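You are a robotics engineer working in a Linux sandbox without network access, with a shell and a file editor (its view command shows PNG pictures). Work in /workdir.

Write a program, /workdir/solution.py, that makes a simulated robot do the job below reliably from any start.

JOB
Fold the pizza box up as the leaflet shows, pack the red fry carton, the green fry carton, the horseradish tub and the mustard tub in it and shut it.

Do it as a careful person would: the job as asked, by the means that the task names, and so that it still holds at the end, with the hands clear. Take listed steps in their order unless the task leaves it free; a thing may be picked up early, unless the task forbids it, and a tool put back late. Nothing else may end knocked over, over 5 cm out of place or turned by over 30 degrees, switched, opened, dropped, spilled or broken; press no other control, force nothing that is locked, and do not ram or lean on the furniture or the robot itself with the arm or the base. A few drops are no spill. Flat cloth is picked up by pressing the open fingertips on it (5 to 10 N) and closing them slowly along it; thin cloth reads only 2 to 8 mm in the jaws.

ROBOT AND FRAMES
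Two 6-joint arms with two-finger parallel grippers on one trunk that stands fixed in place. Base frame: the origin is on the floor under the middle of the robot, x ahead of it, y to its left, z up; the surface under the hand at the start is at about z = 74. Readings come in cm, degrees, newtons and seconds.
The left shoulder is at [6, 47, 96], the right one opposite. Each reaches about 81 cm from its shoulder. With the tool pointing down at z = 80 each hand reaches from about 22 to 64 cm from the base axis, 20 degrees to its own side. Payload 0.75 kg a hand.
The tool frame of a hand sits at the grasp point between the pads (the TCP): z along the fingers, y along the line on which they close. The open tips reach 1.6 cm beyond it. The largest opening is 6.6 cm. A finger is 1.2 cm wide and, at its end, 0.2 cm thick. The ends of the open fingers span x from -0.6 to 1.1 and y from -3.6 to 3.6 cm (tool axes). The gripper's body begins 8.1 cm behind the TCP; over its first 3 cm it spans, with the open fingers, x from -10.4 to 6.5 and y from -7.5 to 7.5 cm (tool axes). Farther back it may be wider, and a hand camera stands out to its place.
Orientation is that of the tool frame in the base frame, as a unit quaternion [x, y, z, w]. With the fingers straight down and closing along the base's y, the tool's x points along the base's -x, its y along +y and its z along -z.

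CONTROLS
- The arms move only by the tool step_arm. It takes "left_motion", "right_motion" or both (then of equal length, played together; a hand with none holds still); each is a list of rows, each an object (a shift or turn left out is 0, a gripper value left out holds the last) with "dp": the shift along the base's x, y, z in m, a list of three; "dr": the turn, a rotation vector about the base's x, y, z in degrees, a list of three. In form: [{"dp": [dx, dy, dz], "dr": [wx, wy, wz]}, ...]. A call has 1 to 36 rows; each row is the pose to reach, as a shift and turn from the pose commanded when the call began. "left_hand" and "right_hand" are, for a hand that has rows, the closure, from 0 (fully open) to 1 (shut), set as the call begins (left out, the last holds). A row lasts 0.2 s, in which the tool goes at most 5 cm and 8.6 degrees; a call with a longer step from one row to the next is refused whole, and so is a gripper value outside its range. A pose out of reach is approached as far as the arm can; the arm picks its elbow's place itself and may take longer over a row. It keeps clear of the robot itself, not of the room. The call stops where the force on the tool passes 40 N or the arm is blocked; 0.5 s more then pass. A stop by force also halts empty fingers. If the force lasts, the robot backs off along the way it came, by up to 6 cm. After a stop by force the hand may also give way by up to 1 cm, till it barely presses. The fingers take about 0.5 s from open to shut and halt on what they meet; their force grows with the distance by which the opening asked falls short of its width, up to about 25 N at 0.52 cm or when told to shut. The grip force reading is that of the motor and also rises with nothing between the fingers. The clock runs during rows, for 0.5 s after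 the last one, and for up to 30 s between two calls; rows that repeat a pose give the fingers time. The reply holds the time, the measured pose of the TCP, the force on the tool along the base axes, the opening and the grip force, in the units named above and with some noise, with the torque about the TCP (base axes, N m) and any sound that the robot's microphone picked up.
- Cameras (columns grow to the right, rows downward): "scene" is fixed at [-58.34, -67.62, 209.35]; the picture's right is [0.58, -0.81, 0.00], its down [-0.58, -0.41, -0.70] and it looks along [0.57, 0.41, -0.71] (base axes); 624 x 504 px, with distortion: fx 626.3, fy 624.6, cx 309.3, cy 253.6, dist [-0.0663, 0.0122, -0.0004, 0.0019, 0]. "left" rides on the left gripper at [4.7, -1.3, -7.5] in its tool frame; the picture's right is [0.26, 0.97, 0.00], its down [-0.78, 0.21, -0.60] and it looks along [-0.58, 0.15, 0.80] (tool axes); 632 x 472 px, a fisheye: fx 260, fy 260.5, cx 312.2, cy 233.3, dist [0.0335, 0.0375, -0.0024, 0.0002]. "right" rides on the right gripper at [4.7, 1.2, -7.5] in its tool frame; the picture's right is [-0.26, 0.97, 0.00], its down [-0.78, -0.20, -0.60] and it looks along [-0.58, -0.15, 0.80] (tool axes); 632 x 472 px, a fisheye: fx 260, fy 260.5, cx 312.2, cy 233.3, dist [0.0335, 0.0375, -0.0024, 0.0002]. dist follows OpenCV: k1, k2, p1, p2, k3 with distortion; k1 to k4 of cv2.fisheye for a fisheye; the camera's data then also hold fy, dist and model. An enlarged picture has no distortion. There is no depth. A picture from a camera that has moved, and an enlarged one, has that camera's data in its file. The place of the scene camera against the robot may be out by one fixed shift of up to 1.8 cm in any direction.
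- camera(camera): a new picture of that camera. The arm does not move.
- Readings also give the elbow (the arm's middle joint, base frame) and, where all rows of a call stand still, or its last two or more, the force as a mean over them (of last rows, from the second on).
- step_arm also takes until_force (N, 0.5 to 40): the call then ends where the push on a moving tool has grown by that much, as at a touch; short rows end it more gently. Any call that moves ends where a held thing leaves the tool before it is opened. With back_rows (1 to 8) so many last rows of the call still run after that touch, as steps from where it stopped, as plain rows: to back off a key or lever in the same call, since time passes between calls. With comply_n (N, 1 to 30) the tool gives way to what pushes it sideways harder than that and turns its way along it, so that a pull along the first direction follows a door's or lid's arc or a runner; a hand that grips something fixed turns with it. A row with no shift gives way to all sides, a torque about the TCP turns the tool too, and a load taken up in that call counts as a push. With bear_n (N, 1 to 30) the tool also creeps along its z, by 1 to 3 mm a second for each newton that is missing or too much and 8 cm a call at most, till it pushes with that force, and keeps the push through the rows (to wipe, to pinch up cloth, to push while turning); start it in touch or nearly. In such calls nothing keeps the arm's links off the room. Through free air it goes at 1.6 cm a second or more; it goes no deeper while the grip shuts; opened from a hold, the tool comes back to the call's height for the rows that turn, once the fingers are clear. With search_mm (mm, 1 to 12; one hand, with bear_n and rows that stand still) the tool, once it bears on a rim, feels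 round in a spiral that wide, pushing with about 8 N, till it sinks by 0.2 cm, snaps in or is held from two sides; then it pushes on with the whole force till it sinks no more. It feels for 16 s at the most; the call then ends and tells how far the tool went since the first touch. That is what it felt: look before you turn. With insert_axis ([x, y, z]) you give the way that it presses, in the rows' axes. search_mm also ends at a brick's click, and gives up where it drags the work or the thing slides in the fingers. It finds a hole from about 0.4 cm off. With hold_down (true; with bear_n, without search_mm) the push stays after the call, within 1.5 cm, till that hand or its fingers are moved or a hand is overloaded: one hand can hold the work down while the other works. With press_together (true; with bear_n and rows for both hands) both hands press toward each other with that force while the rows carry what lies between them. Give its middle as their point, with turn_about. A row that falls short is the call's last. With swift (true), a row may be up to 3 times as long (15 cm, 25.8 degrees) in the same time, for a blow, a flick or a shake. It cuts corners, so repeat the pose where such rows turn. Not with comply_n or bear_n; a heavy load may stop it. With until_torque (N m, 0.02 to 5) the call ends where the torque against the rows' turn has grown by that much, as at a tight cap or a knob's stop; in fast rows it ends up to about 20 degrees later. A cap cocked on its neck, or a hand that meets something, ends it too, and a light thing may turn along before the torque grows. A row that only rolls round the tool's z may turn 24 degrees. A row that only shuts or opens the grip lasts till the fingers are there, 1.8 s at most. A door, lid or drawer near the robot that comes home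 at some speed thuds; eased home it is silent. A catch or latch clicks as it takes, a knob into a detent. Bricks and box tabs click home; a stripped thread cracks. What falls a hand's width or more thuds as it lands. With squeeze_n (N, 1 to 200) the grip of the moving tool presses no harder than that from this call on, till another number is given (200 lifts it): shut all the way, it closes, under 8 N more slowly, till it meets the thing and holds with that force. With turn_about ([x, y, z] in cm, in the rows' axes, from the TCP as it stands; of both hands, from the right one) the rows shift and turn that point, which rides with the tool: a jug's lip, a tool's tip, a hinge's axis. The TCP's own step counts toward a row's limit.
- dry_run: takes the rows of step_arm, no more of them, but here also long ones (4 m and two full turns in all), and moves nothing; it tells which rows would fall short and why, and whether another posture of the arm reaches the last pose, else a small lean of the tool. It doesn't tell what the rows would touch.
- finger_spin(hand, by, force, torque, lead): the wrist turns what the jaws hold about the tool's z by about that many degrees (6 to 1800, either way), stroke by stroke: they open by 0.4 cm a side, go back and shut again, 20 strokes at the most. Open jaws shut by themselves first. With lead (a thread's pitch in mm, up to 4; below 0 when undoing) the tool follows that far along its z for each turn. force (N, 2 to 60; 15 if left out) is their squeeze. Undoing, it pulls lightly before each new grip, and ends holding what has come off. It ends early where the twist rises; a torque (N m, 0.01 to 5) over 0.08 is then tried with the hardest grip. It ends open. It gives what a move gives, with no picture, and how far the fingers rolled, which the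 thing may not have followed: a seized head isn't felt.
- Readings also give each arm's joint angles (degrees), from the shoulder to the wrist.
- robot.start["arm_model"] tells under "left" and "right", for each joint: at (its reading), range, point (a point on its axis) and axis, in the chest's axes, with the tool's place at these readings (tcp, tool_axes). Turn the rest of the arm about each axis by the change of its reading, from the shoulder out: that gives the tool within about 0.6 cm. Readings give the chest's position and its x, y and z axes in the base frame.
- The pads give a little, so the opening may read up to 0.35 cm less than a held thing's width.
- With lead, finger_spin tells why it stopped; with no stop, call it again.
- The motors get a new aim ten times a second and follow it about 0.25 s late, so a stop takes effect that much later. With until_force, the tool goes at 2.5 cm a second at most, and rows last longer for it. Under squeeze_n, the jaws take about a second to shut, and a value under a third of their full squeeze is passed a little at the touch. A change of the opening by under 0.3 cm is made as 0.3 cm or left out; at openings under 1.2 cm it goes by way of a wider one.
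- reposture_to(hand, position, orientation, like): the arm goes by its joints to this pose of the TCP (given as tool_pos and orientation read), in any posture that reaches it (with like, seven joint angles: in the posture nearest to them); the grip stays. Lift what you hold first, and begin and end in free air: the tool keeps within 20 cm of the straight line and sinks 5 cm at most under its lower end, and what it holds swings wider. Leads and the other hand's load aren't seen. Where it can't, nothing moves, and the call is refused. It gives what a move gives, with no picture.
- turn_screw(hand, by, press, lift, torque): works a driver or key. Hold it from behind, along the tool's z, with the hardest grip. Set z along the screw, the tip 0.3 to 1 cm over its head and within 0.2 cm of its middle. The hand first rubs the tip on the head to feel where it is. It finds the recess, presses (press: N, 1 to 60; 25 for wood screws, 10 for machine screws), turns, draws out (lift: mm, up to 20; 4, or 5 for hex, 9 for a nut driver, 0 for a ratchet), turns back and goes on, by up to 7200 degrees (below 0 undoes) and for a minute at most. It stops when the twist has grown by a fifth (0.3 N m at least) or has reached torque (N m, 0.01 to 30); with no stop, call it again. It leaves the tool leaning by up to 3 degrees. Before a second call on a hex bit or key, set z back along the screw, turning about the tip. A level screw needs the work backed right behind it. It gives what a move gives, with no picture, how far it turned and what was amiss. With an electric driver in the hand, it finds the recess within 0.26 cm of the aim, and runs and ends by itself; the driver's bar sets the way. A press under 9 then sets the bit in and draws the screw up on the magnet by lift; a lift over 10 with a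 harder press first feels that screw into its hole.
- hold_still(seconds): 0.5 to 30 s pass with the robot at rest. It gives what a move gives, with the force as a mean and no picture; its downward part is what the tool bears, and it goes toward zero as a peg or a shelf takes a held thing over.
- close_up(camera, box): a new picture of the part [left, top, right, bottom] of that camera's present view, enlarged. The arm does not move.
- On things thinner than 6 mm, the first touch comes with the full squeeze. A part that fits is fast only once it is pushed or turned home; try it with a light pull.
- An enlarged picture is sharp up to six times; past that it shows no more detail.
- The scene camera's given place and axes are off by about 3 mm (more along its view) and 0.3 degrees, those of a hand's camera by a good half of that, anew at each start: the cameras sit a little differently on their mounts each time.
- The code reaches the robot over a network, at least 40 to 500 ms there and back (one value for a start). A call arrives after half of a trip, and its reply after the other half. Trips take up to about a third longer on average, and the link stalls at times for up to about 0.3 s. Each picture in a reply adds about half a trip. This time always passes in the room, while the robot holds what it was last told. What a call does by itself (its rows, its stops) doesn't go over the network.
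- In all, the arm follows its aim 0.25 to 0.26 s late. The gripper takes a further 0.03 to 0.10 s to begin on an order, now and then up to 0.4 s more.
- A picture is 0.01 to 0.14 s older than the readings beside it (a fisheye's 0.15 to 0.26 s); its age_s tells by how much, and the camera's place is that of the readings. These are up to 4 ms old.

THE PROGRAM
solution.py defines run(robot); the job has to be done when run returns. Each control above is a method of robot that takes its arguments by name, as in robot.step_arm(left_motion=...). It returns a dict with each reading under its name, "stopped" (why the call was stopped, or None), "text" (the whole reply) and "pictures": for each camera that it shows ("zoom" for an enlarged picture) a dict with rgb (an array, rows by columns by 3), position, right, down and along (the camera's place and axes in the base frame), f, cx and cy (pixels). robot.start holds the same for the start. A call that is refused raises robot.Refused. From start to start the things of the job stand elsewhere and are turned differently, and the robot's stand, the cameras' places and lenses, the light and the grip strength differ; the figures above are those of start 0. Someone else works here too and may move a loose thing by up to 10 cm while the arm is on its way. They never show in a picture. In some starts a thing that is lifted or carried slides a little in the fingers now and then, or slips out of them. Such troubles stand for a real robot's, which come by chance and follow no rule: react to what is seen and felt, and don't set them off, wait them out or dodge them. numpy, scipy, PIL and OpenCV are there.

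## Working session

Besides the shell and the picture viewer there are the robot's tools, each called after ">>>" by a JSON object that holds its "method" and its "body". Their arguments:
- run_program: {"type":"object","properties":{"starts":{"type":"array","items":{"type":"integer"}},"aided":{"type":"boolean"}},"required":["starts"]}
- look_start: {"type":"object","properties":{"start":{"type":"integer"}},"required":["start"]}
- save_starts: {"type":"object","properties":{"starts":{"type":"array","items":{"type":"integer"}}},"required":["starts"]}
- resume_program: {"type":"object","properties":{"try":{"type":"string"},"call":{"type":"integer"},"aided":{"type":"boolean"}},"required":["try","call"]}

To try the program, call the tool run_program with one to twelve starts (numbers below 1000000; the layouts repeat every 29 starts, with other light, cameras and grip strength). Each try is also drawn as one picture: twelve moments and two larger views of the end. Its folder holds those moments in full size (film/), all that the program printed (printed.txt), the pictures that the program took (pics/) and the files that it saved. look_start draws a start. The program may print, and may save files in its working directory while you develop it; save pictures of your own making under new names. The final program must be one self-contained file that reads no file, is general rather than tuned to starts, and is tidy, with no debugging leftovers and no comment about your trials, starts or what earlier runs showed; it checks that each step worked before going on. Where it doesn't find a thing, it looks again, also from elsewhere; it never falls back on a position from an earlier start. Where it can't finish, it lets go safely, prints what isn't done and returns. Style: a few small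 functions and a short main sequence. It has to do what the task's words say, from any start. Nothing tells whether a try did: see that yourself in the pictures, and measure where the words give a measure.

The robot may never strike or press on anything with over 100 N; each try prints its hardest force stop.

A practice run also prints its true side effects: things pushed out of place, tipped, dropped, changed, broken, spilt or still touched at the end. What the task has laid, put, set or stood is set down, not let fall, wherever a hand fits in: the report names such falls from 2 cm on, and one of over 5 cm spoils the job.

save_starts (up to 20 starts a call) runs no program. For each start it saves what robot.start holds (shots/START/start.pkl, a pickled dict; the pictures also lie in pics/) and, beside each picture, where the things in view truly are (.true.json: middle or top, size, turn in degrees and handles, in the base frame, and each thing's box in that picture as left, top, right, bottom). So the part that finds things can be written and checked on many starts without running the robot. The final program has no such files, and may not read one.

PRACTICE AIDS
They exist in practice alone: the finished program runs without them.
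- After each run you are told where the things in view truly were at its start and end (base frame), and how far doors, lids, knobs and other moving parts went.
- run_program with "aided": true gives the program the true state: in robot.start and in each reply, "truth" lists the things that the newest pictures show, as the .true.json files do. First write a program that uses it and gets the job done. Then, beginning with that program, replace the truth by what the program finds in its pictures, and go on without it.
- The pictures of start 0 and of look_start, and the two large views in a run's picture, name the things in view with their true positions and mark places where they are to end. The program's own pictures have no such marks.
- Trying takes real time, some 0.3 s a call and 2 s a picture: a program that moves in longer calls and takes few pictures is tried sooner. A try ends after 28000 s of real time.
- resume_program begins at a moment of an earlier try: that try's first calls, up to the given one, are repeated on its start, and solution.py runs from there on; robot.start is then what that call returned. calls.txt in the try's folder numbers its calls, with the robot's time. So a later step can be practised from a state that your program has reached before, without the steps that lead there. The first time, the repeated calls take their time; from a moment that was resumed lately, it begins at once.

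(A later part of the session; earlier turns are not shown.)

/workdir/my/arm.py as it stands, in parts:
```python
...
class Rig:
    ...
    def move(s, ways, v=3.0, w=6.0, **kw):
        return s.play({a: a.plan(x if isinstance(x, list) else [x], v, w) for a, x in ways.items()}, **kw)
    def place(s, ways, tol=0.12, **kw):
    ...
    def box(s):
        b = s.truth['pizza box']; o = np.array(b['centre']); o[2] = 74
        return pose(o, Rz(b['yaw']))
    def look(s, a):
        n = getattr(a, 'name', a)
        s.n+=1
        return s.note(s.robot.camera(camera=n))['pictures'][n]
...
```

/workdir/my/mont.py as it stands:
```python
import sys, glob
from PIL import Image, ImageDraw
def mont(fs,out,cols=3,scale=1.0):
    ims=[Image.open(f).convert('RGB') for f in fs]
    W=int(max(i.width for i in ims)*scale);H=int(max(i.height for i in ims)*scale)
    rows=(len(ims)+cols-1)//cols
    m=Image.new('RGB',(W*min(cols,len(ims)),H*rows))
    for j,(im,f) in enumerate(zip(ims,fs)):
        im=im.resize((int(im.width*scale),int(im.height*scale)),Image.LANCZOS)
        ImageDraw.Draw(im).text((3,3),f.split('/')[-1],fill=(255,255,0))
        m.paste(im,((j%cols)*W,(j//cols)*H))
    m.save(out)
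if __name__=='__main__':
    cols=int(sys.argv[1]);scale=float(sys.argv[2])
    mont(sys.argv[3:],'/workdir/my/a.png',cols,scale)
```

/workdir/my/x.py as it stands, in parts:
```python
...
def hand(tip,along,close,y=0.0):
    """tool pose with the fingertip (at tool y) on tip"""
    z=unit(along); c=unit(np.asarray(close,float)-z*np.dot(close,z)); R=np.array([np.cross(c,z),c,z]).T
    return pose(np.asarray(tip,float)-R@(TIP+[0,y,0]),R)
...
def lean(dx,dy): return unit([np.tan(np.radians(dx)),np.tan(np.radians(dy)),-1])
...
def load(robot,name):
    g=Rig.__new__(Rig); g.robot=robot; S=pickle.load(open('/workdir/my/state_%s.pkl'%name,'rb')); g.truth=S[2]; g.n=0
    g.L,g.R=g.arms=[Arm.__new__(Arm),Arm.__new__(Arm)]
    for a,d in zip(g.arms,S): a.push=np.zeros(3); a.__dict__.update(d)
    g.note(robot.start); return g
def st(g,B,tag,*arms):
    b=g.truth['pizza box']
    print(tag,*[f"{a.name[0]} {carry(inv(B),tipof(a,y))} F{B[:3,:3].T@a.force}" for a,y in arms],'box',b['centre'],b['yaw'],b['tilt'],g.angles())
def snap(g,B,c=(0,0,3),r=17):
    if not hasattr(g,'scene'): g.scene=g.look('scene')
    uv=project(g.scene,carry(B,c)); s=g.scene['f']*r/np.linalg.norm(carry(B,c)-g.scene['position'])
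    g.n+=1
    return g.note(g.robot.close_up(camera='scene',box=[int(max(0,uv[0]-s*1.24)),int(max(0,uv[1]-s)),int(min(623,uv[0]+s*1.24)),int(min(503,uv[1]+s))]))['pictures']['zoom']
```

```bash
cd /workdir; ls; ls my; cat mk.sh; cat my/cam.py my/flat.py
```

```text
mk.sh
my
pics
runs
shots
solution.py
start0
a.png
arm.py
arm0.py
cam.py
e1.py
e2.py
e3.py
e4.py
e5.py
e6.py
fitdata.pkl
flat.py
geo.py
m0.png
m1.png
mont.py
rect.py
rect_raw.png
state_c5.pkl
t1.py
t2.py
t3.py
t4.py
t5.py
t6.py
t7.py
t8.py
x.py
#!/bin/bash
cd /workdir; cat my/cam.py my/flat.py my/arm.py "$@" > solution.py
import numpy as np, cv2
def project(pic, P, pose=None):
    """Pixels of the points P (base frame) in a picture."""
    R, t = pose if pose is not None else (np.array([pic['right'], pic['down'], pic['along']]).T, np.array(pic['position']))
    c = (np.asarray(P, float) - t) @ R
    x, y, z = c[..., 0], c[..., 1], c[..., 2]
    k = pic.get('dist')
    if pic.get('model') == 'fisheye':
        r = np.hypot(x, y) + 1e-9
        th = np.arctan2(r, z); t2 = th * th
        s = th * (1 + t2 * (k[0] + t2 * (k[1] + t2 * (k[2] + t2 * k[3])))) / r
        u, v = x * s, y * s
    else:
        z = np.maximum(z, 1e-3)
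        u, v = x / z, y / z
        if k is not None:
            r2 = u * u + v * v
            s = 1 + r2 * (k[0] + r2 * (k[1] + r2 * k[4]))
            u, v = (u * s + 2 * k[2] * u * v + k[3] * (r2 + 2 * u * u), v * s + k[2] * (r2 + 2 * v * v) + 2 * k[3] * u * v)
    return np.stack([pic['cx'] + pic['f'] * u, pic['cy'] + pic.get('fy', pic['f']) * v], -1)
import numpy as np, cv2
from scipy.spatial.transform import Rotation as Rot
from scipy.optimize import least_squares
from scipy.ndimage import map_coordinates
HALF = np.array([(0,-20.79),(3.25,-20.79),(3.45,-21.08),(6.5,-21.08),(6.7,-20.79),(8.6,-20.79),(8.92,-15.2),(9.25,-15.15),(9.25,-9.65),
  (9.5,-9.5),(9.5,-15.35),(13.3,-15.35),(14.28,-13.3),(14.28,-9.4),(14.47,-9.4),(14.47,9.4),(14.28,9.4),(14.28,13.3),(13.3,15.35),(9.5,15.35),(9.5,9.5),
  (9.15,9.5),(9.15,15.05),(8.8,15.05),(8.87,15.42),(10.05,16.1),(11.25,17.15),(12.27,18.65),(13.22,20.55),(13.22,30.88),(8.8,32.62),(8.8,33.37),(8.24,33.37),(7.06,37.77),(0,37.77)])
SLOT = np.array([(3.2,-9.2),(6.85,-9.2),(6.85,-8.75),(3.2,-8.75),(3.2,-9.2)])
def samples(step=0.7, half=HALF):
    P,N,I=[],[],[]
    for s in (1,-1):
        for k,(a,b) in enumerate(zip(half[:-1],half[1:])):
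            L=np.linalg.norm(b-a)
            if L<0.9 or k in (7,9,19,21): continue
            n=max(1,int(L/step)); d=(b-a)/L
            for u in (np.arange(n)+.5)/n:
                P.append([*((a+(b-a)*u)*[s,1]),0.28]); N.append([d[1]*s,-d[0],0]); I.append((k,u,s))
    return np.array(P),np.array(N),np.array(I)
def tan_score(rgb):
    f=cv2.GaussianBlur(rgb.astype(np.float32),(0,0),0.7)
    return f[...,0]-f[...,2]+0.25*f[...,1], f
def fit(pic, R, t, reach=(25,14,8,4,3), half=HALF, info=None):
    """R,t: camera pose in box frame"""
    P,N,I=samples(half=half)
    S,f=tan_score(pic['rgb']); H,W=S.shape
    lum=f.max(-1)
    for w in reach:
        uv=project(pic,P,(R,t)); n=project(pic,P+N*0.05,(R,t))-uv
        T=np.cross([0,0,1],N); tt=project(pic,P+T*0.05,(R,t))-uv; tt/=np.linalg.norm(tt,axis=1)[:,None]
        n=n-tt*(n*tt).sum(1)[:,None]; n/=np.linalg.norm(n,axis=1)[:,None]
        o=np.arange(-w-2,w+2.01,0.5)
        L=uv[:,None]+n[:,None]*o[None,:,None]
        s=map_coordinates(S,[L[...,1],L[...,0]],order=1,mode='nearest')
        lu=map_coordinates(lum,[L[...,1],L[...,0]],order=1,mode='nearest')
        g=s[:,:-4]-s[:,4:]
        ref=np.percentile(S,97)
        far=np.minimum(np.arange(g.shape[1])+12,len(o)-1)
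        g=g*(lu[:,far]>0.22*np.percentile(lum,90)) if w>4 else g
        k=g.argmax(1); k=np.clip(k,1,g.shape[1]-2); ar=np.arange(len(k))
        a,b,c=g[ar,k-1],g[ar,k],g[ar,k+1]
        off=o[2:-2][k]+0.5*np.clip(0.5*(a-c)/np.minimum(a-2*b+c,-1e-6),-1,1)
        out=uv+n*(off[:,None]+6)
        ok=(b>0.2*ref)&(uv[:,0]>3)&(uv[:,0]<W-4)&(uv[:,1]>3)&(uv[:,1]<H-4)&(map_coordinates(lum,[out[:,1],out[:,0]],order=1)>0.22*np.percentile(lum,90))
        tg=uv+n*off[:,None]
        def res(x): return ((project(pic,P[ok],(Rot.from_rotvec(x[:3]).as_matrix()@R,t+x[3:]))-tg[ok])*n[ok]).sum(1)
        if ok.sum()<10: return R,t,0,9
        x=least_squares(lambda x:np.r_[res(x),x[:3]*3,x[3:]*0.3],np.zeros(6),loss='cauchy',f_scale=max(0.4,w/6)).x
        r=res(x); R=Rot.from_rotvec(x[:3]).as_matrix()@R; t=t+x[3:]
    good=np.abs(r)<1
    if info is not None: info.update(I=I[ok][good],tg=tg[ok][good],n=n[ok][good],r=r[good])
    return R,t,int(good.sum()),float(np.sqrt(np.mean(r[good]**2)))
def Rz(deg): return Rot.from_euler('z',deg,degrees=True).as_matrix()
```

```bash
cd /workdir; cat my/arm.py my/x.py my/e4.py
```

```text
import pickle, time
np.set_printoptions(precision=2,suppress=True,linewidth=200)
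def turn(v):
    return cv2.Rodrigues(np.radians(np.asarray(v, float)))[0]
def angle_vec(R):
    return Rot.from_matrix(R).as_rotvec(degrees=True)
def pose(p=(0, 0, 0), R=np.eye(3)):
    T = np.eye(4); T[:3, :3] = R; T[:3, 3] = p
    return T
def inv(T):
    return pose(-T[:3, :3].T @ T[:3, 3], T[:3, :3].T)
def carry(T, P):
    return np.asarray(P, float) @ T[:3, :3].T + T[:3, 3]
def gap(A, B):
    return np.r_[B[:3, 3] - A[:3, 3], angle_vec(B[:3, :3] @ A[:3, :3].T)]
def nudge(T, d):
    return pose(T[:3, 3] + d[:3], turn(d[3:]) @ T[:3, :3])
def unit(v):
    return np.asarray(v, float) / np.linalg.norm(v)
DOWN = np.diag([-1., 1, -1])
JOINTS = [0, 1, 3, 4, 5, 6]
FRICTION = np.array([0.3, 0.5, 0.45, 0.17, 0.18, 0.33])
STIFF = np.array([100., 400, 400, 30, 65, 18])
SAG = np.array([0, 0.9, 0.45, 0, 0, 0])
class Arm:
    def __init__(self, name, start):
        m = start['arm_model'][name]
        self.name = name
        self.axes = [unit(m['axis'][j]) for j in JOINTS]
        self.points = np.array(m['point'])[JOINTS] + start['chest position']
        self.zero = np.array(m['at'])[JOINTS]
        self.limits = np.array(m['range'])[JOINTS]
        self.home = pose(np.add(m['tcp'], start['chest position']), Rot.from_matrix(np.array(m['tool_axes']).T).as_matrix())
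        self.error = np.zeros(15)
        self.q = self.zero.copy()
        self.bias = -SAG.copy()
        self.side = np.zeros(6)
        self.goal = self.q.copy()
        self.push = np.zeros(3)
        self.sent = pose(self.chain(self.q + self.bias)[0][:3, 3], DOWN)
        p = start['pictures'][name]
        self.mount = inv(self.home) @ pose(p['position'], Rot.from_matrix(np.array([p['right'], p['down'], p['along']]).T).as_matrix())
    def chain(self, q):
        T, axes, points = np.eye(4), [], []
        for a, c, d in zip(self.axes, self.points, q - self.zero):
            axes.append(T[:3, :3] @ a); points.append(carry(T, c))
            R = turn(a * d)
            T = T @ pose(c - R @ c, R)
        T = T @ self.home
        return T, np.r_[np.radians(np.cross(axes, T[:3, 3] - points)).T, np.transpose(axes)], points
    def tool(self, q=None, error=None):
        e = self.error if error is None else error
        return pose(e[6:9]) @ self.chain((self.q if q is None else q) + e[:6])[0]
    def eye(self, q=None, error=None):
        e = self.error if error is None else error
        return self.tool(q, e) @ self.mount @ pose(e[9:12], turn(e[12:15]))
    def solve(self, T, q):
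        T = pose(-self.error[6:9]) @ T
        q = q + self.error[:6]
        w = np.array([1, 1, 1, .2, .2, .2])
        for _ in range(40):
            A, J, _ = self.chain(q)
            d = gap(A, T) * w
            if np.linalg.norm(d) < 0.003: break
            J = J * w[:, None]
            step = np.linalg.solve(J.T @ J + 1e-4 * np.eye(6), J.T @ d)
            q = np.clip(q + step * min(1, 15 / np.abs(step).max()), self.limits[:, 0] + 3, self.limits[:, 1] - 3)
        return q - self.error[:6], np.linalg.norm(d)
    def plan(self, way, v, w):
        T0, F0, q, out = self.tool(self.goal), self.push, self.goal, []
        for stop in way:
            T, F = stop if isinstance(stop, tuple) else (stop, np.zeros(3))
            d = gap(T0, T)
            n = max(1, int(np.ceil(max(np.linalg.norm(d[:3]) / v, np.linalg.norm(d[3:]) / w, np.linalg.norm(F - F0) / 3))))
            for k in range(1, n + 1):
                q, miss = self.solve(nudge(T0, d * k / n), q)
                if miss > 0.3: print('UNREACH', self.name, nudge(T0, d * k / n)[:3, 3], miss, q)
                out.append((q, F0 + (F - F0) * k / n))
            T0, F0 = T, np.asarray(F, float)
        return out
    def rows(self, qs):
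        out, sent = [], self.sent
        for q, self.push in qs:
            self.side = np.clip(self.side + (q - self.goal) / 0.1, -1, 1)
            self.goal = q
            self.qc = q + self.bias + FRICTION * self.side + self.strain(q, self.push)
            self.sent = self.chain(self.qc)[0]
            d = gap(sent, self.sent)
            out.append({'dp': (d[:3] / 100).tolist(), 'dr': d[3:].tolist()})
        return out
    def strain(self, q, force):
        T, J, _ = self.chain(q)
        return J.T @ np.r_[np.degrees(force), np.cross(T[:3, 2] * 1.6, force)] / STIFF
    def learn(self):
        self.bias += np.clip(self.goal - self.q, -1, 1)
        self.goal = self.q.copy()
class Rig:
    def __init__(s, robot):
        s.robot = robot; s.truth = {}; s.n=0
        s.L, s.R = s.arms = [Arm(h, robot.start) for h in ('left', 'right')]
        s.note(robot.start)
    def note(s, r):
        for t in r.get('truth', []): s.truth[t['name'].replace('pizza box ', '')] = t
        if 'left_tool_pos' in r:
            s.last = r
            for a in s.arms:
                a.q = np.array(r[a.name + '_joint angles'])[JOINTS]; a.force = np.array(r[a.name + '_wrist_force']); a.opening = r[a.name + '_finger_gap']
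        return r
    def play(s, paths, grip={}, rest=0, **kw):
        n = max(map(len, paths.values())) + rest
        for k in range(0, n, 36):
            args = dict(kw)
            for a, qs in paths.items():
                args[a.name + '_motion'] = a.rows((qs + [qs[-1]] * n)[k:min(n, k + 36)])
                if a in grip: args[a.name + '_hand'] = grip[a]
            r = s.note(s.robot.step_arm(**args)); s.n+=1
            if r['stopped']:
                print('STOP', r['stopped'])
                for a in paths:
                    a.goal = a.q.copy(); a.sent = a.chain(a.q)[0]; a.push = np.zeros(3)
                break
        return r
    def move(s, ways, v=3.0, w=6.0, **kw):
        return s.play({a: a.plan(x if isinstance(x, list) else [x], v, w) for a, x in ways.items()}, **kw)
    def place(s, ways, tol=0.12, **kw):
        s.move(ways, **kw)
        for k in range(3):
            todo = {}
            for a, x in ways.items():
                T = x[-1] if isinstance(x, list) else x
                a.learn()
                if np.linalg.norm(gap(a.tool(), T)[:3]) > tol: todo[a] = T
            if not todo or k == 2: break
            s.move(todo, rest=1)
    def box(s):
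        b = s.truth['pizza box']; o = np.array(b['centre']); o[2] = 74
        return pose(o, Rz(b['yaw']))
    def look(s, a):
        n = getattr(a, 'name', a)
        s.n+=1
        return s.note(s.robot.camera(camera=n))['pictures'][n]
    def angles(s): return {k: t['now'] for k, t in s.truth.items() if 'now' in t and abs(t['now']) > 0.5}
PRIOR = np.array([1, 1, 1, 3, 3, 4, .7, .7, .5, .15, .15, .15, .17, .17, .17])
def calibrate(arm, views):
    """views: (q, true camera pose)"""
    def res(e):
        out = []
        for q, C in views:
            tip = inv(arm.mount)
            out.append(gap(arm.eye(q, e) @ tip, C @ tip) / [.06, .06, .06, .15, .15, .15])
        return np.concatenate(out + [e / PRIOR])
    r = least_squares(res, arm.error, loss='soft_l1', f_scale=2)
    arm.error = r.x
    return r.fun[:-15].reshape(-1, 6) * [.06, .06, .06, .15, .15, .15]
def sight(g, arm, B, pic=None):
    pic = g.look(arm) if pic is None else pic
    C = inv(B) @ arm.eye()
    R, t, n, rms = fit(pic, C[:3, :3], C[:3, 3], reach=(30, 20, 12, 7, 4, 3))
    return arm.q.copy(), B @ pose(t, R), n, rms
TIP=np.array([0.27,0,1.6])
def hand(tip,along,close,y=0.0):
    """tool pose with the fingertip (at tool y) on tip"""
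    z=unit(along); c=unit(np.asarray(close,float)-z*np.dot(close,z)); R=np.array([np.cross(c,z),c,z]).T
    return pose(np.asarray(tip,float)-R@(TIP+[0,y,0]),R)
def tipof(a,y=0.0): return carry(a.tool(),TIP+[0,y,0])
def lean(dx,dy): return unit([np.tan(np.radians(dx)),np.tan(np.radians(dy)),-1])
def calib_all(g,robot):
    B=g.box(); views={a:[] for a in g.arms}
    def rep(a,pic=None):
        q,C,n,rms=sight(g,a,B,pic)
        if n>50: views[a].append((q,C)); calibrate(a,views[a])
        else: print('bad view',n)
    for a in g.arms: rep(a,robot.start['pictures'][a.name])
    x=B[0,3]-6
    for (pl,rl),(pr,rr) in zip([((x,22,86),(0,0,-60)),((x+2,22,84),(-30,0,0)),((x+6,20,85),(0,0,-130))],[((x,-12,86),(0,0,70)),((x,-8,84),(30,0,0)),((x+3,-12,85),(0,0,130))]):
        g.move({g.L:pose(pl,turn(rl)@DOWN),g.R:pose(pr,turn(rr)@DOWN)},rest=1)
        for a in g.arms: rep(a)
    g.move({g.L:pose((x,25,90),DOWN),g.R:pose((x,-15,90),DOWN)})
    for a in g.arms: a.learn(); print(a.name,calibrate(a,views[a]).std(0),a.error)
def save(g,name):
    pickle.dump([{k:v for k,v in a.__dict__.items()} for a in g.arms]+[g.truth],open('/workdir/my/state_%s.pkl'%name,'wb')); print('saved',name,'at call',g.n)
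def load(robot,name):
    g=Rig.__new__(Rig); g.robot=robot; S=pickle.load(open('/workdir/my/state_%s.pkl'%name,'rb')); g.truth=S[2]; g.n=0
    g.L,g.R=g.arms=[Arm.__new__(Arm),Arm.__new__(Arm)]
    for a,d in zip(g.arms,S): a.push=np.zeros(3); a.__dict__.update(d)
    g.note(robot.start); return g
def st(g,B,tag,*arms):
    b=g.truth['pizza box']
    print(tag,*[f"{a.name[0]} {carry(inv(B),tipof(a,y))} F{B[:3,:3].T@a.force}" for a,y in arms],'box',b['centre'],b['yaw'],b['tilt'],g.angles())
def snap(g,B,c=(0,0,3),r=17):
    if not hasattr(g,'scene'): g.scene=g.look('scene')
    uv=project(g.scene,carry(B,c)); s=g.scene['f']*r/np.linalg.norm(carry(B,c)-g.scene['position'])
    g.n+=1
    return g.note(g.robot.close_up(camera='scene',box=[int(max(0,uv[0]-s*1.24)),int(max(0,uv[1]-s)),int(min(623,uv[0]+s*1.24)),int(min(503,uv[1]+s))]))['pictures']['zoom']
def run(robot):
    g=Rig(robot); calib_all(g,robot); B=g.box(); L,R=g.arms
    try: save(g,'c5')
    except Exception as e: print(e)
    hold=lambda z: B@hand((0,7,z),lean(-15,-35),(1,0,0))
    g.place({R:hold(3)},grip={R:1.0})
    for z in (1,0.3,-0.5,-1.5,-2.5):
        g.move({R:hold(z)},v=1); st(g,B,z,(R,0))
    f=lambda x,z: B@hand((x,-5,z),lean(10,20),(-1,0,0),3.3)
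    g.place({L:f(-15.3,3)},grip={L:0.0}); st(g,B,'above',(L,3.3))
    for z in (1,0,-0.7):
        g.move({L:f(-15.3,z)},v=1); st(g,B,z,(L,3.3))
    for x in (-14.6,-14.2,-13.9):
        g.move({L:f(x,-0.5)},v=0.3); st(g,B,x,(L,3.3))
    snap(g,B,(-10,-3,3),10); g.look(L)
    for a in (0,5,10,20,30,45,60,75):
        r=4.75; g.move({L:f(-9.15-r*np.cos(np.radians(a)),r*np.sin(np.radians(a)))},v=0.3); st(g,B,a,(L,3.3))
        if a in (20,60): snap(g,B,(-10,-3,3),10)
    g.move({L:f(-17,6)},v=1); snap(g,B); st(g,B,'end',(L,3.3))
```

View /workdir/start0/pics/000_scene.png

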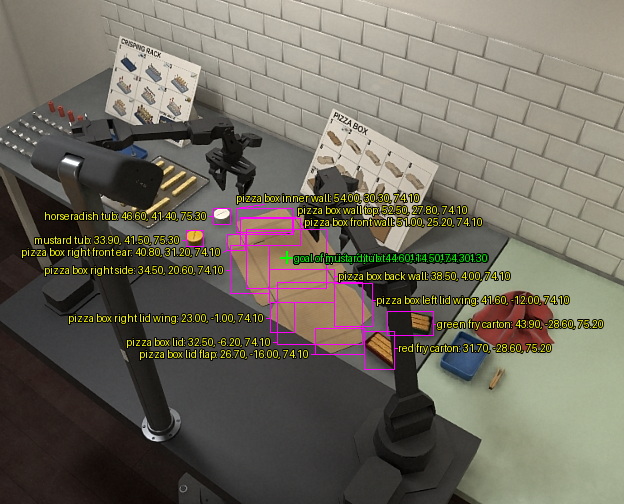

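```bash
cd /workdir; cat my/e5.py my/e6.py; ls runs; ls runs/015_start5 runs/015_start5/*; cat runs/015_start5/printed.txt | head -60; ls pics
```

```text
def run(robot):
    g=load(robot,'c5'); L,R=g.arms; log=[]; rng=np.random.default_rng(0)
    for lv,rv_ in (((0,0),(0,0)),((15,-30),(20,30))):
        f=lambda d,r=(0,0,0):{L:nudge(hand((54,32,74),lean(*lv),(0,1,0)),np.r_[d,r]),R:nudge(hand((37,-30,74),lean(*rv_),(0,1,0)),np.r_[d,r])}
        g.place(f((0,0,3)),grip={L:1.,R:1.})
        g.move({a:(T,np.array([0,0,-8.])) for a,T in f((0,0,0.3)).items()},v=1)
        for k in range(14):
            d=np.r_[rng.uniform(-4,4,2),rng.uniform(-16,-6)]
            r=g.move({a:(T,d) for a,T in f((0,0,0.3),rng.uniform(-1.5,1.5,3)).items()},v=1,rest=4)
            for a in g.arms:
                qc=a.qc; J=a.chain(a.q)[1].copy(); J[:3]*=180/np.pi
                w=np.r_[r.get(a.name+'_mean force',a.force),100*np.array(r[a.name+'_ft_torque'])]
                log.append((a.name,a.q-qc,J.T@w,w,tipof(a),d))
        g.move(f((0,0,4)),v=1)
    for n in ('left','right'):
        X=np.array([l[1] for l in log if l[0]==n]);Y=np.array([l[2] for l in log if l[0]==n])
        for j in range(6):
            A=np.c_[X[:,j],np.arange(28)<14,np.arange(28)>=14]; x=np.linalg.lstsq(A,Y[:,j],rcond=None)[0]; print(n,j,x,'res',np.std(A@x-Y[:,j]).round(1),'range',X[:,j].min().round(1),X[:,j].max().round(1))
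    for l in log[::5]: print(l[0],l[3],l[4],l[5])
    pickle.dump(log,open('log.pkl','wb'))
def run(robot):
    g=load(robot,'c5'); L,R=g.arms; a=L
    f=lambda z: hand((54,32,74+z),lean(0,0),(0,1,0))
    def sweep(j,steps):
        q0=a.qc.copy()
        for d in steps:
            qc=q0+np.eye(6)[j]*d; T=a.chain(qc)[0]; dd=gap(a.sent,T); a.sent=T
            r=g.note(robot.step_arm(left_motion=[{'dp':(dd[:3]/100).tolist(),'dr':dd[3:].tolist()}]*5))
            J=a.chain(a.q)[1].copy(); J[:3]*=180/np.pi
            w=np.r_[r['left_mean force'],100*np.array(r['left_ft_torque'])]
            print(j,d,a.q-qc,(J.T@w).round(0),w[:3],tipof(a))
    g.place({L:f(5)},grip={L:1.})
    sweep(1,[0.5,1,1.5,1,0.5,0,-0.5,0])
    g.move({L:f(2)}); g.move({L:(f(0),np.array([0,0,-12.]))},v=1)
    sweep(1,[0,0.5,1,0.5,0,-0.5,0]); sweep(4,[1,2,1,0,-1,0]); sweep(3,[1,0,-1,0])
003_start4
004_start4
005_start5
006_start4
007_start15
008_start4
009_start4
009_start7
010_start1
011_start5
012_start5
013_start5
014_start5
015_start5
runs/015_start5/calls.txt
runs/015_start5/film.png
runs/015_start5/printed.txt
runs/015_start5/solution.py

runs/015_start5:
calls.txt
film
film.png
printed.txt
solution.py

runs/015_start5/film:
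00_16s.png
01_21s.png
02_27s.png
03_27s.png
04_33s.png
05_39s.png
06_46s.png
07_52s.png
08_58s.png
09_58s.png
10_65s.png
11_68s.png
1 0.5 [ 0.15  0.4   0.79  0.05 -0.16 -0.55] [ 10.  -9. 161.  -9. 118.  -7.] [-6.24  1.91  1.93] [54.23 32.01 78.82]
1 1 [ 0.15  0.2   0.79  0.05 -0.26 -0.55] [   9. -127.  -34.  -11.   31.  -13.] [-0.96  0.38  3.04] [54.18 32.02 78.55]
1 1.5 [ 0.15  0.6   0.69  0.05  0.24 -0.45] [ 16.  86. 326.  -1. 207.  -7.] [-10.43   3.09   1.63] [53.79 32.14 77.82]
1 1 [ 0.15  1.1   0.69  0.05  0.14 -0.35] [ 19. 108. 288.   2. 170.  -7.] [-8.67  2.48  0.61] [53.83 32.13 77.81]
1 0.5 [ 0.05  1.6   0.69  0.05 -0.06 -0.35] [ 10.  77. -46.   8. -61.   5.] [ 3.13 -1.29 -2.51] [53.92 32.19 77.81]
1 0 [ 0.05  2.1   0.59  0.05 -0.06 -0.35] [ 12. 160. -12.   9. -80.   7.] [ 3.13 -1.37 -4.52] [53.98 32.17 77.86]
1 -0.5 [ 0.05  2.1   0.59  0.15 -0.06 -0.35] [   7.  151.  -61.    2. -107.    5.] [ 4.93 -1.8  -4.7 ] [54.13 32.1  78.29]
1 0 [ 0.05  1.5   0.59  0.05  0.04 -0.35] [ 11.  65. -26.  15. -37.   7.] [ 2.3  -1.09 -1.82] [54.13 32.13 78.38]
1 0 [-0.02 -1.1  -0.3  -0.01  0.94 -0.3 ] [  -0. -969. -282.   -7.  146.   -1.] [-6.63  2.16 22.27] [53.39 31.97 73.9 ]
1 0.5 [-0.02 -1.6  -0.3  -0.01  0.94 -0.3 ] [   -6. -1088.  -254.    -0.   219.     0.] [-9.33  3.12 26.11] [53.39 31.97 73.9 ]
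1 1 [-0.02 -2.1  -0.3  -0.01  0.94 -0.3 ] [  -14. -1288.  -425.    -8.   178.     2.] [-6.43  2.32 29.24] [53.39 31.97 73.9 ]
1 0.5 [-0.02 -1.6  -0.3   0.09  1.04 -0.3 ] [   2. -991. -130.   -6.  257.   -1.] [-12.6    4.03  24.97] [53.34 31.95 73.9 ]
1 0 [-0.02 -1.1  -0.3   0.09  1.04 -0.3 ] [  -8. -897. -186.   -2.  183.   -3.] [-8.91  3.11 21.59] [53.34 31.95 73.9 ]
1 -0.5 [-0.02 -0.6  -0.3   0.09  1.04 -0.3 ] [  -4. -874. -332.   -5.   84.   -3.] [-2.96  1.09 19.11] [53.34 31.95 73.9 ]
1 0 [-0.02 -1.2  -0.1   0.09  0.84 -0.3 ] [  -10. -1111.  -465.     2.    56.    -0.] [-2.81  1.12 23.29] [53.32 31.96 73.9 ]
4 1 [-0.02 -1.1  -0.2  -0.01 -0.06 -0.2 ] [   1. -847. -203.    4.  151.   -0.] [-7.6   2.43 19.96] [53.32 31.99 73.86]
4 2 [-0.02 -0.9  -0.8  -0.01 -0.36 -0.2 ] [  -6. -798. -302.   -2.   55.   -2.] [-3.44  1.27 16.97] [53.38 31.97 73.94]
4 1 [-0.02 -0.9  -0.8  -0.01  0.64 -0.2 ] [ -10. -925. -388.  -12.   58.   -4.] [-1.96  0.93 19.54] [53.38 31.97 73.94]
4 0 [-0.02 -1.   -0.6  -0.01  1.34 -0.2 ] [   -6. -1075.  -440.    -2.    95.    -4.] [-2.14  0.89 23.27] [53.4  31.97 73.94]
4 -1 [-0.02 -1.1  -0.4  -0.01  2.04 -0.2 ] [   -2. -1092.  -325.    -5.   189.     1.] [-6.42  2.09 25.55] [53.41 31.96 73.94]
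4 0 [-0.02 -1.2  -0.2  -0.01  0.84 -0.2 ] [    6. -1049.  -410.     0.    70.    -3.] [-3.84  1.18 22.34] [53.39 31.97 73.94]
3 1 [-0.32 -1.1  -0.2  -0.21  0.84 -0.4 ] [ -34. -962. -242.  -19.  175.   -1.] [-7.6   3.17 22.73] [53.36 31.99 73.85]
3 0 [-0.12 -1.1  -0.2   0.39  0.84 -0.3 ] [ -10. -974. -302.   11.  146.    7.] [-5.59  1.86 22.38] [53.34 31.94 73.85]
3 -1 [ 0.08 -1.1  -0.2   0.59  0.94 -0.3 ] [  28. -877.  -41.   17.  282.    4.] [-13.92   3.8   23.23] [53.33 32.03 73.86]
3 0 [ 0.08 -1.1  -0.3  -0.31  0.94 -0.3 ] [  -8. -988. -254.  -21.  177.  -12.] [-7.74  2.91 23.28] [53.39 31.98 73.9 ]
```

```bash
cd /workdir; cat > my/e7.py <<'EOF'
def run(robot):
    g=load(robot,'c5'); L,R=g.arms; B=g.box(); print(B[:3,3],g.truth['pizza box']['yaw'])
    hold=lambda z: B@hand((0,7,z),lean(-15,-35),(1,0,0))
    g.place({R:hold(3)},grip={R:1.0})
    g.move({R:[hold(0.6),(hold(0.28),np.array([0,0,-8.]))]},v=1); st(g,B,'hold',(R,0))
    B=g.box()
    f=lambda x,z: B@hand((x,-5,z),lean(10,20),(-1,0,0),3.3)
    g.place({L:f(-15.3,3)},grip={L:0.0}); st(g,B,'above',(L,3.3))
    dn=np.array([0,0,-2.])
    g.move({L:[f(-15.3,0.5),(f(-15.3,0),dn)]},v=1); st(g,B,0,(L,3.3))
    for x in (-14.6,-14.2,-13.9):
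        g.move({L:(f(x,0),dn)},v=0.3); st(g,B,x,(L,3.3))
    snap(g,B,(-10,-3,3),10); g.look(L)
    for a in (0,5,10,20,30,45,60,75):
        r=4.75; g.move({L:f(-9.15-r*np.cos(np.radians(a)),r*np.sin(np.radians(a)))},v=0.3); st(g,B,a,(L,3.3))
        if a in (20,60): snap(g,B,(-10,-3,3),10)
    g.move({L:f(-17,6)},v=1); snap(g,B); st(g,B,'end',(L,3.3))
EOF
./mk.sh my/x.py my/e7.py
```

```text
(no output)
```

>>> {"method": "resume_program", "body": {"try": "runs/011_start5", "call": 10, "aided": true}}

```text
start 5: the program ran to its end; ended at 52 s after 26 calls; force stops 0; side effects: fry box is still touched; picture: runs/016_start5/film.png
truly, at the start (base frame, cm): pizza box middle [41.1, 10.1, 74.1], turned -168.0 degrees; red fry carton middle [51.9, -34.3, 75.2], turned -29.0 degrees; pizza box inside top [41.2, 9.9, 74.3], turned -168.0 degrees; green fry carton middle [68.0, -22.2, 75.2], turned 116.0 degrees; horseradish tub middle [34.0, 35.9, 75.3], turned -116.0 degrees; mustard tub middle [47.6, 41.4, 75.3], turned 103.0 degrees; pizza box front wall middle [38.6, 22.1, 74.1], turned to -0.0 degrees (shut 90.0, open 0.0); pizza box wall top middle [38.0, 25.1, 74.1], turned to -0.0 degrees (shut 90.0, open 0.0); pizza box inner wall middle [37.4, 27.9, 74.1], turned to -0.0 degrees (shut 90.0, open 0.0); pizza box left front ear middle [50.2, 24.5, 74.1], turned to -0.0 degrees (shut 90.0, open 0.0); pizza box right front ear middle [27.1, 19.6, 74.1], turned to -0.0 degrees (shut 90.0, open 0.0); pizza box right back ear middle [32.1, -4.3, 74.1], turned to 0.0 degrees (shut 90.0, open 0.0); pizza box left side middle [52.7, 12.5, 74.1], turned to 0.0 degrees (shut 90.0, open 0.0); pizza box right lid wing middle [35.6,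 -16.1, 74.1], turned to 0.0 degrees (shut 90.0, open 0.0); pizza box right side middle [29.6, 7.6, 74.1], turned to 0.0 degrees (shut 90.0, open 0.0); pizza box back wall middle [43.7, -2.0, 74.1], turned to -0.0 degrees (shut 90.0, open 0.0)
truly, at the end (base frame, cm): pizza box middle [41.2, 10.1, 74.1], turned -168.0 degrees; red fry carton middle [51.9, -34.3, 75.2], turned -29.0 degrees; pizza box inside top [41.2, 9.9, 74.3], turned -168.0 degrees; green fry carton middle [68.0, -22.2, 75.2], turned 116.0 degrees; horseradish tub middle [34.0, 35.9, 75.3], turned -116.0 degrees; mustard tub middle [47.6, 41.4, 75.3], turned 103.0 degrees; pizza box back wall middle [43.7, -2.0, 74.1], turned to 0.0 degrees (shut 90.0, open 0.0); pizza box left side middle [52.7, 12.5, 74.1], turned to 0.0 degrees (shut 90.0, open 0.0); pizza box left front ear middle [50.2, 24.5, 74.2], turned to -0.0 degrees (shut 90.0, open 0.0); pizza box right back ear middle [32.1, -4.3, 74.2], turned to 0.0 degrees (shut 90.0, open 0.0); pizza box left back ear middle [55.2, 0.5, 74.2], turned to 0.0 degrees (shut 90.0, open 0.0); pizza box right side middle [29.6, 7.7, 74.1], turned to 0.0 degrees (shut 90.0, open 0.0); pizza box lid middle [46.1, -13.5, 74.1], turned to -0.0 degrees (shut 90.0, open 0.0); pizza box front wall middle [38.7, 22.2, 74.2], turned to -0.0 degrees (shut 90.0, open 0.0); pizza box wall top middle [38.0, 25.1, 74.2], turned to -0.0 degrees (shut 90.0, open 0.0); pizza box right lid wing middle [35.6, -16.1, 74.1], turned to 0.0 degrees (shut 90.0, open 0.0)
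truly, parts that move: pizza box front wall turns from 90 (shut) to 0 (open) degrees: -0 at the start, -0 to -0 on the way, -0 at the end; pizza box wall top turns from 90 (shut) to 0 (open) degrees: -0 at the start, -0 to -0 on the way, -0 at the end; pizza box inner wall turns from 90 (shut) to 0 (open) degrees: -0 at the start, -0 to -0 on the way, -0 at the end; pizza box left front ear turns from 90 (shut) to 0 (open) degrees: -0 at the start, -0 to -0 on the way, -0 at the end; pizza box right front ear turns from 90 (shut) to 0 (open) degrees: -0 at the start, -0 to -0 on the way, -0 at the end; pizza box right back ear turns from 90 (shut) to 0 (open) degrees: 0 at the start, 0 to 0 on the way, 0 at the end; pizza box left side turns from 90 (shut) to 0 (open) degrees: 0 at the start, 0 to 0 on the way, 0 at the end; pizza box right lid wing turns from 90 (shut) to 0 (open) degrees: 0 at the start, 0 to 0 on the way, 0 at the end
[41.1 10.1 74. ] -168.0
hold r [0.02 6.8  0.7 ] F[ 6.5   4.14 12.8 ] box [41.2, 10.1, 74.1] -168.0 0 {}
above l [-15.15  -5.03   2.35] F[-9.96  5.08 -3.8 ] box [41.2, 10.1, 74.1] -168.0 0 {}
0 l [-15.28  -4.96   0.27] F[ 9.92 -6.71  3.6 ] box [41.2, 10.1, 74.1] -168.0 0 {}
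-14.6 l [-15.04  -5.12   0.18] F[-11.92   8.36  -2.8 ] box [41.2, 10.1, 74.1] -168.0 0 {}
-14.2 l [-14.69  -5.26   0.19] F[-11.05   7.66  -3.2 ] box [41.2, 10.1, 74.1] -168.0 0 {}
-13.9 l [-14.39  -5.26   0.21] F[-10.9    8.35  -2.9 ] box [41.2, 10.1, 74.1] -168.0 0 {}
0 l [-14.29  -5.23   0.2 ] F[-8.74  5.54 -3.9 ] box [41.2, 10.1, 74.1] -168.0 0 {}
5 l [-14.32  -5.34   0.51] F[-6.44  0.96 -6.8 ] box [41.2, 10.1, 74.1] -168.0 0 {}
10 l [-13.71  -4.88   0.82] F[-10.4    7.32  -5.  ] box [41.2, 10.1, 74.1] -168.0 0 {}
20 l [-13.49  -4.81   1.64] F[-10.86   7.11  -5.4 ] box [41.2, 10.1, 74.1] -168.0 0 {}
30 l [-13.12  -5.     2.4 ] F[-8.98  6.82 -5.  ] box [41.2, 10.1, 74.1] -168.0 0 {}
45 l [-12.39  -5.01   3.36] F[-11.25   7.2   -4.6 ] box [41.2, 10.1, 74.1] -168.0 0 {}
60 l [-11.62  -4.91   4.26] F[-10.68   6.97  -4.3 ] box [41.2, 10.1, 74.1] -168.0 0 {}
75 l [-10.27  -4.92   4.63] F[-9.5   7.23 -4.2 ] box [41.2, 10.1, 74.1] -168.0 0 {}
end l [-17.06  -5.15   6.6 ] F[10.73 -8.21  1.2 ] box [41.2, 10.1, 74.1] -168.0 0 {}
```

```bash
cd /workdir; ls runs/016_start5/pics; python3 my/mont.py 3 0.8 runs/016_start5/pics/*.png
```

```text
030_scene.json
030_scene.png
031_zoom.json
031_zoom.png
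032_left.json
032_left.png
037_zoom.json
037_zoom.png
042_zoom.json
042_zoom.png
046_zoom.json
046_zoom.png
```

View /workdir/my/a.png

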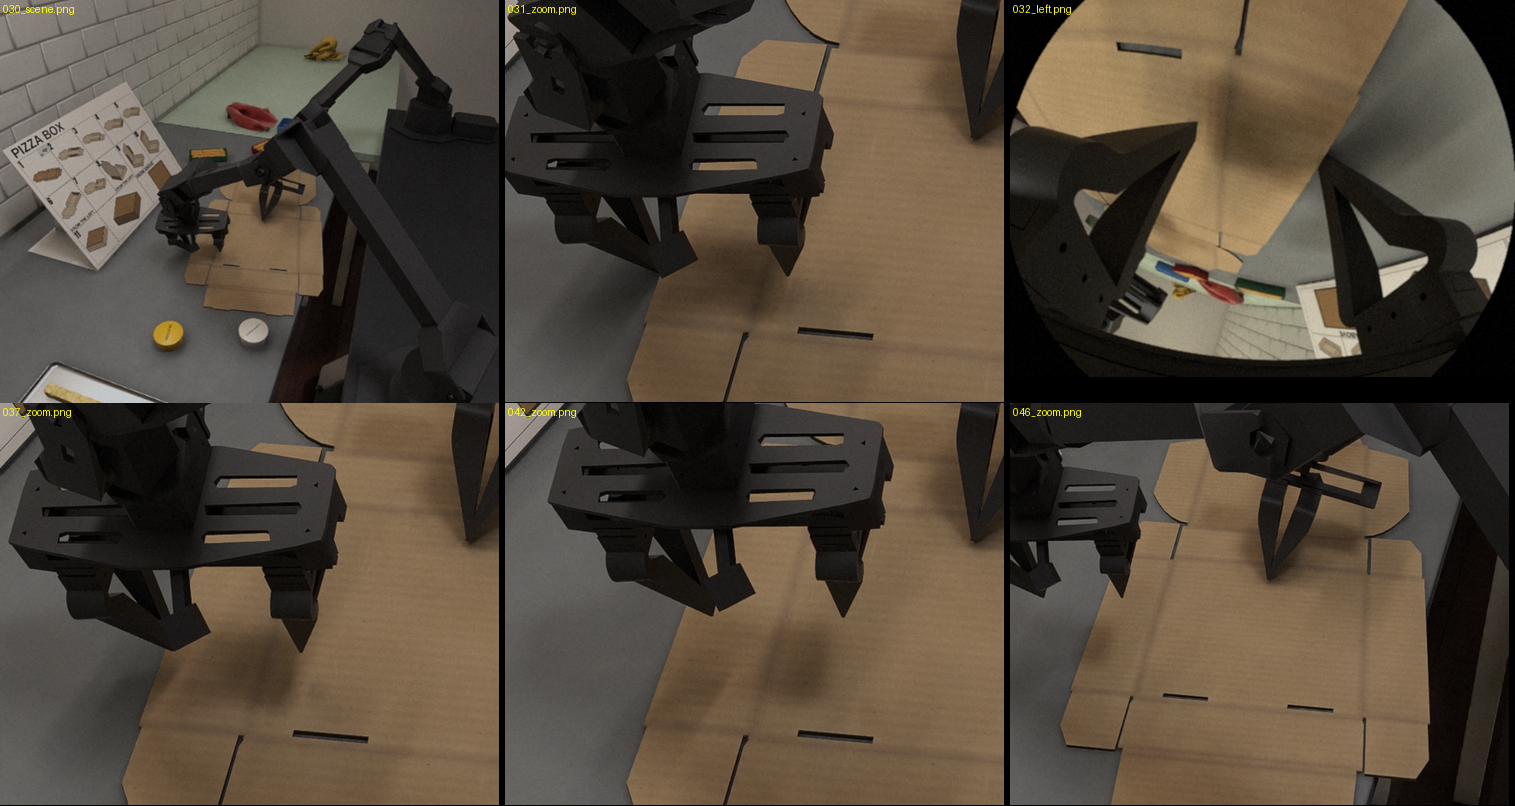

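```bash
cd /workdir; cat > my/e7.py <<'EOF'
def run(robot):
    g=load(robot,'c5'); L,R=g.arms; B=g.box()
    hold=lambda z: B@hand((0,7,z),lean(-15,-35),(1,0,0))
    g.place({R:hold(3)},grip={R:1.0})
    g.move({R:[hold(0.6),(hold(0.28),np.array([0,0,-8.]))]},v=1); st(g,B,'hold',(R,0))
    B=g.box()
    f=lambda x,z: B@hand((x,-5,z),lean(10,10),(-1,0,0),3.3)
    g.place({L:f(-15.3,3)},grip={L:0.0}); st(g,B,'above',(L,3.3))
    dn=np.array([0,0,-3.])
    g.move({L:[f(-15.3,0.5),(f(-15.3,0),dn)]},v=1); st(g,B,0,(L,3.3))
    for x in (-14.2,-13.6,-13.2):
        g.move({L:(f(x,0),dn)},v=0.3); st(g,B,x,(L,3.3))
    for a in (0,5,10,20,30,45,60,75):
        r=4.05; g.move({L:f(-9.15-r*np.cos(np.radians(a)),4.6*np.sin(np.radians(a)))},v=0.3); st(g,B,a,(L,3.3))
        if a in (20,60): g.look(L)
    g.move({L:f(-17,6)},v=1); snap(g,B); st(g,B,'end',(L,3.3))
EOF
./mk.sh my/x.py my/e7.py
```

```text
(no output)
```

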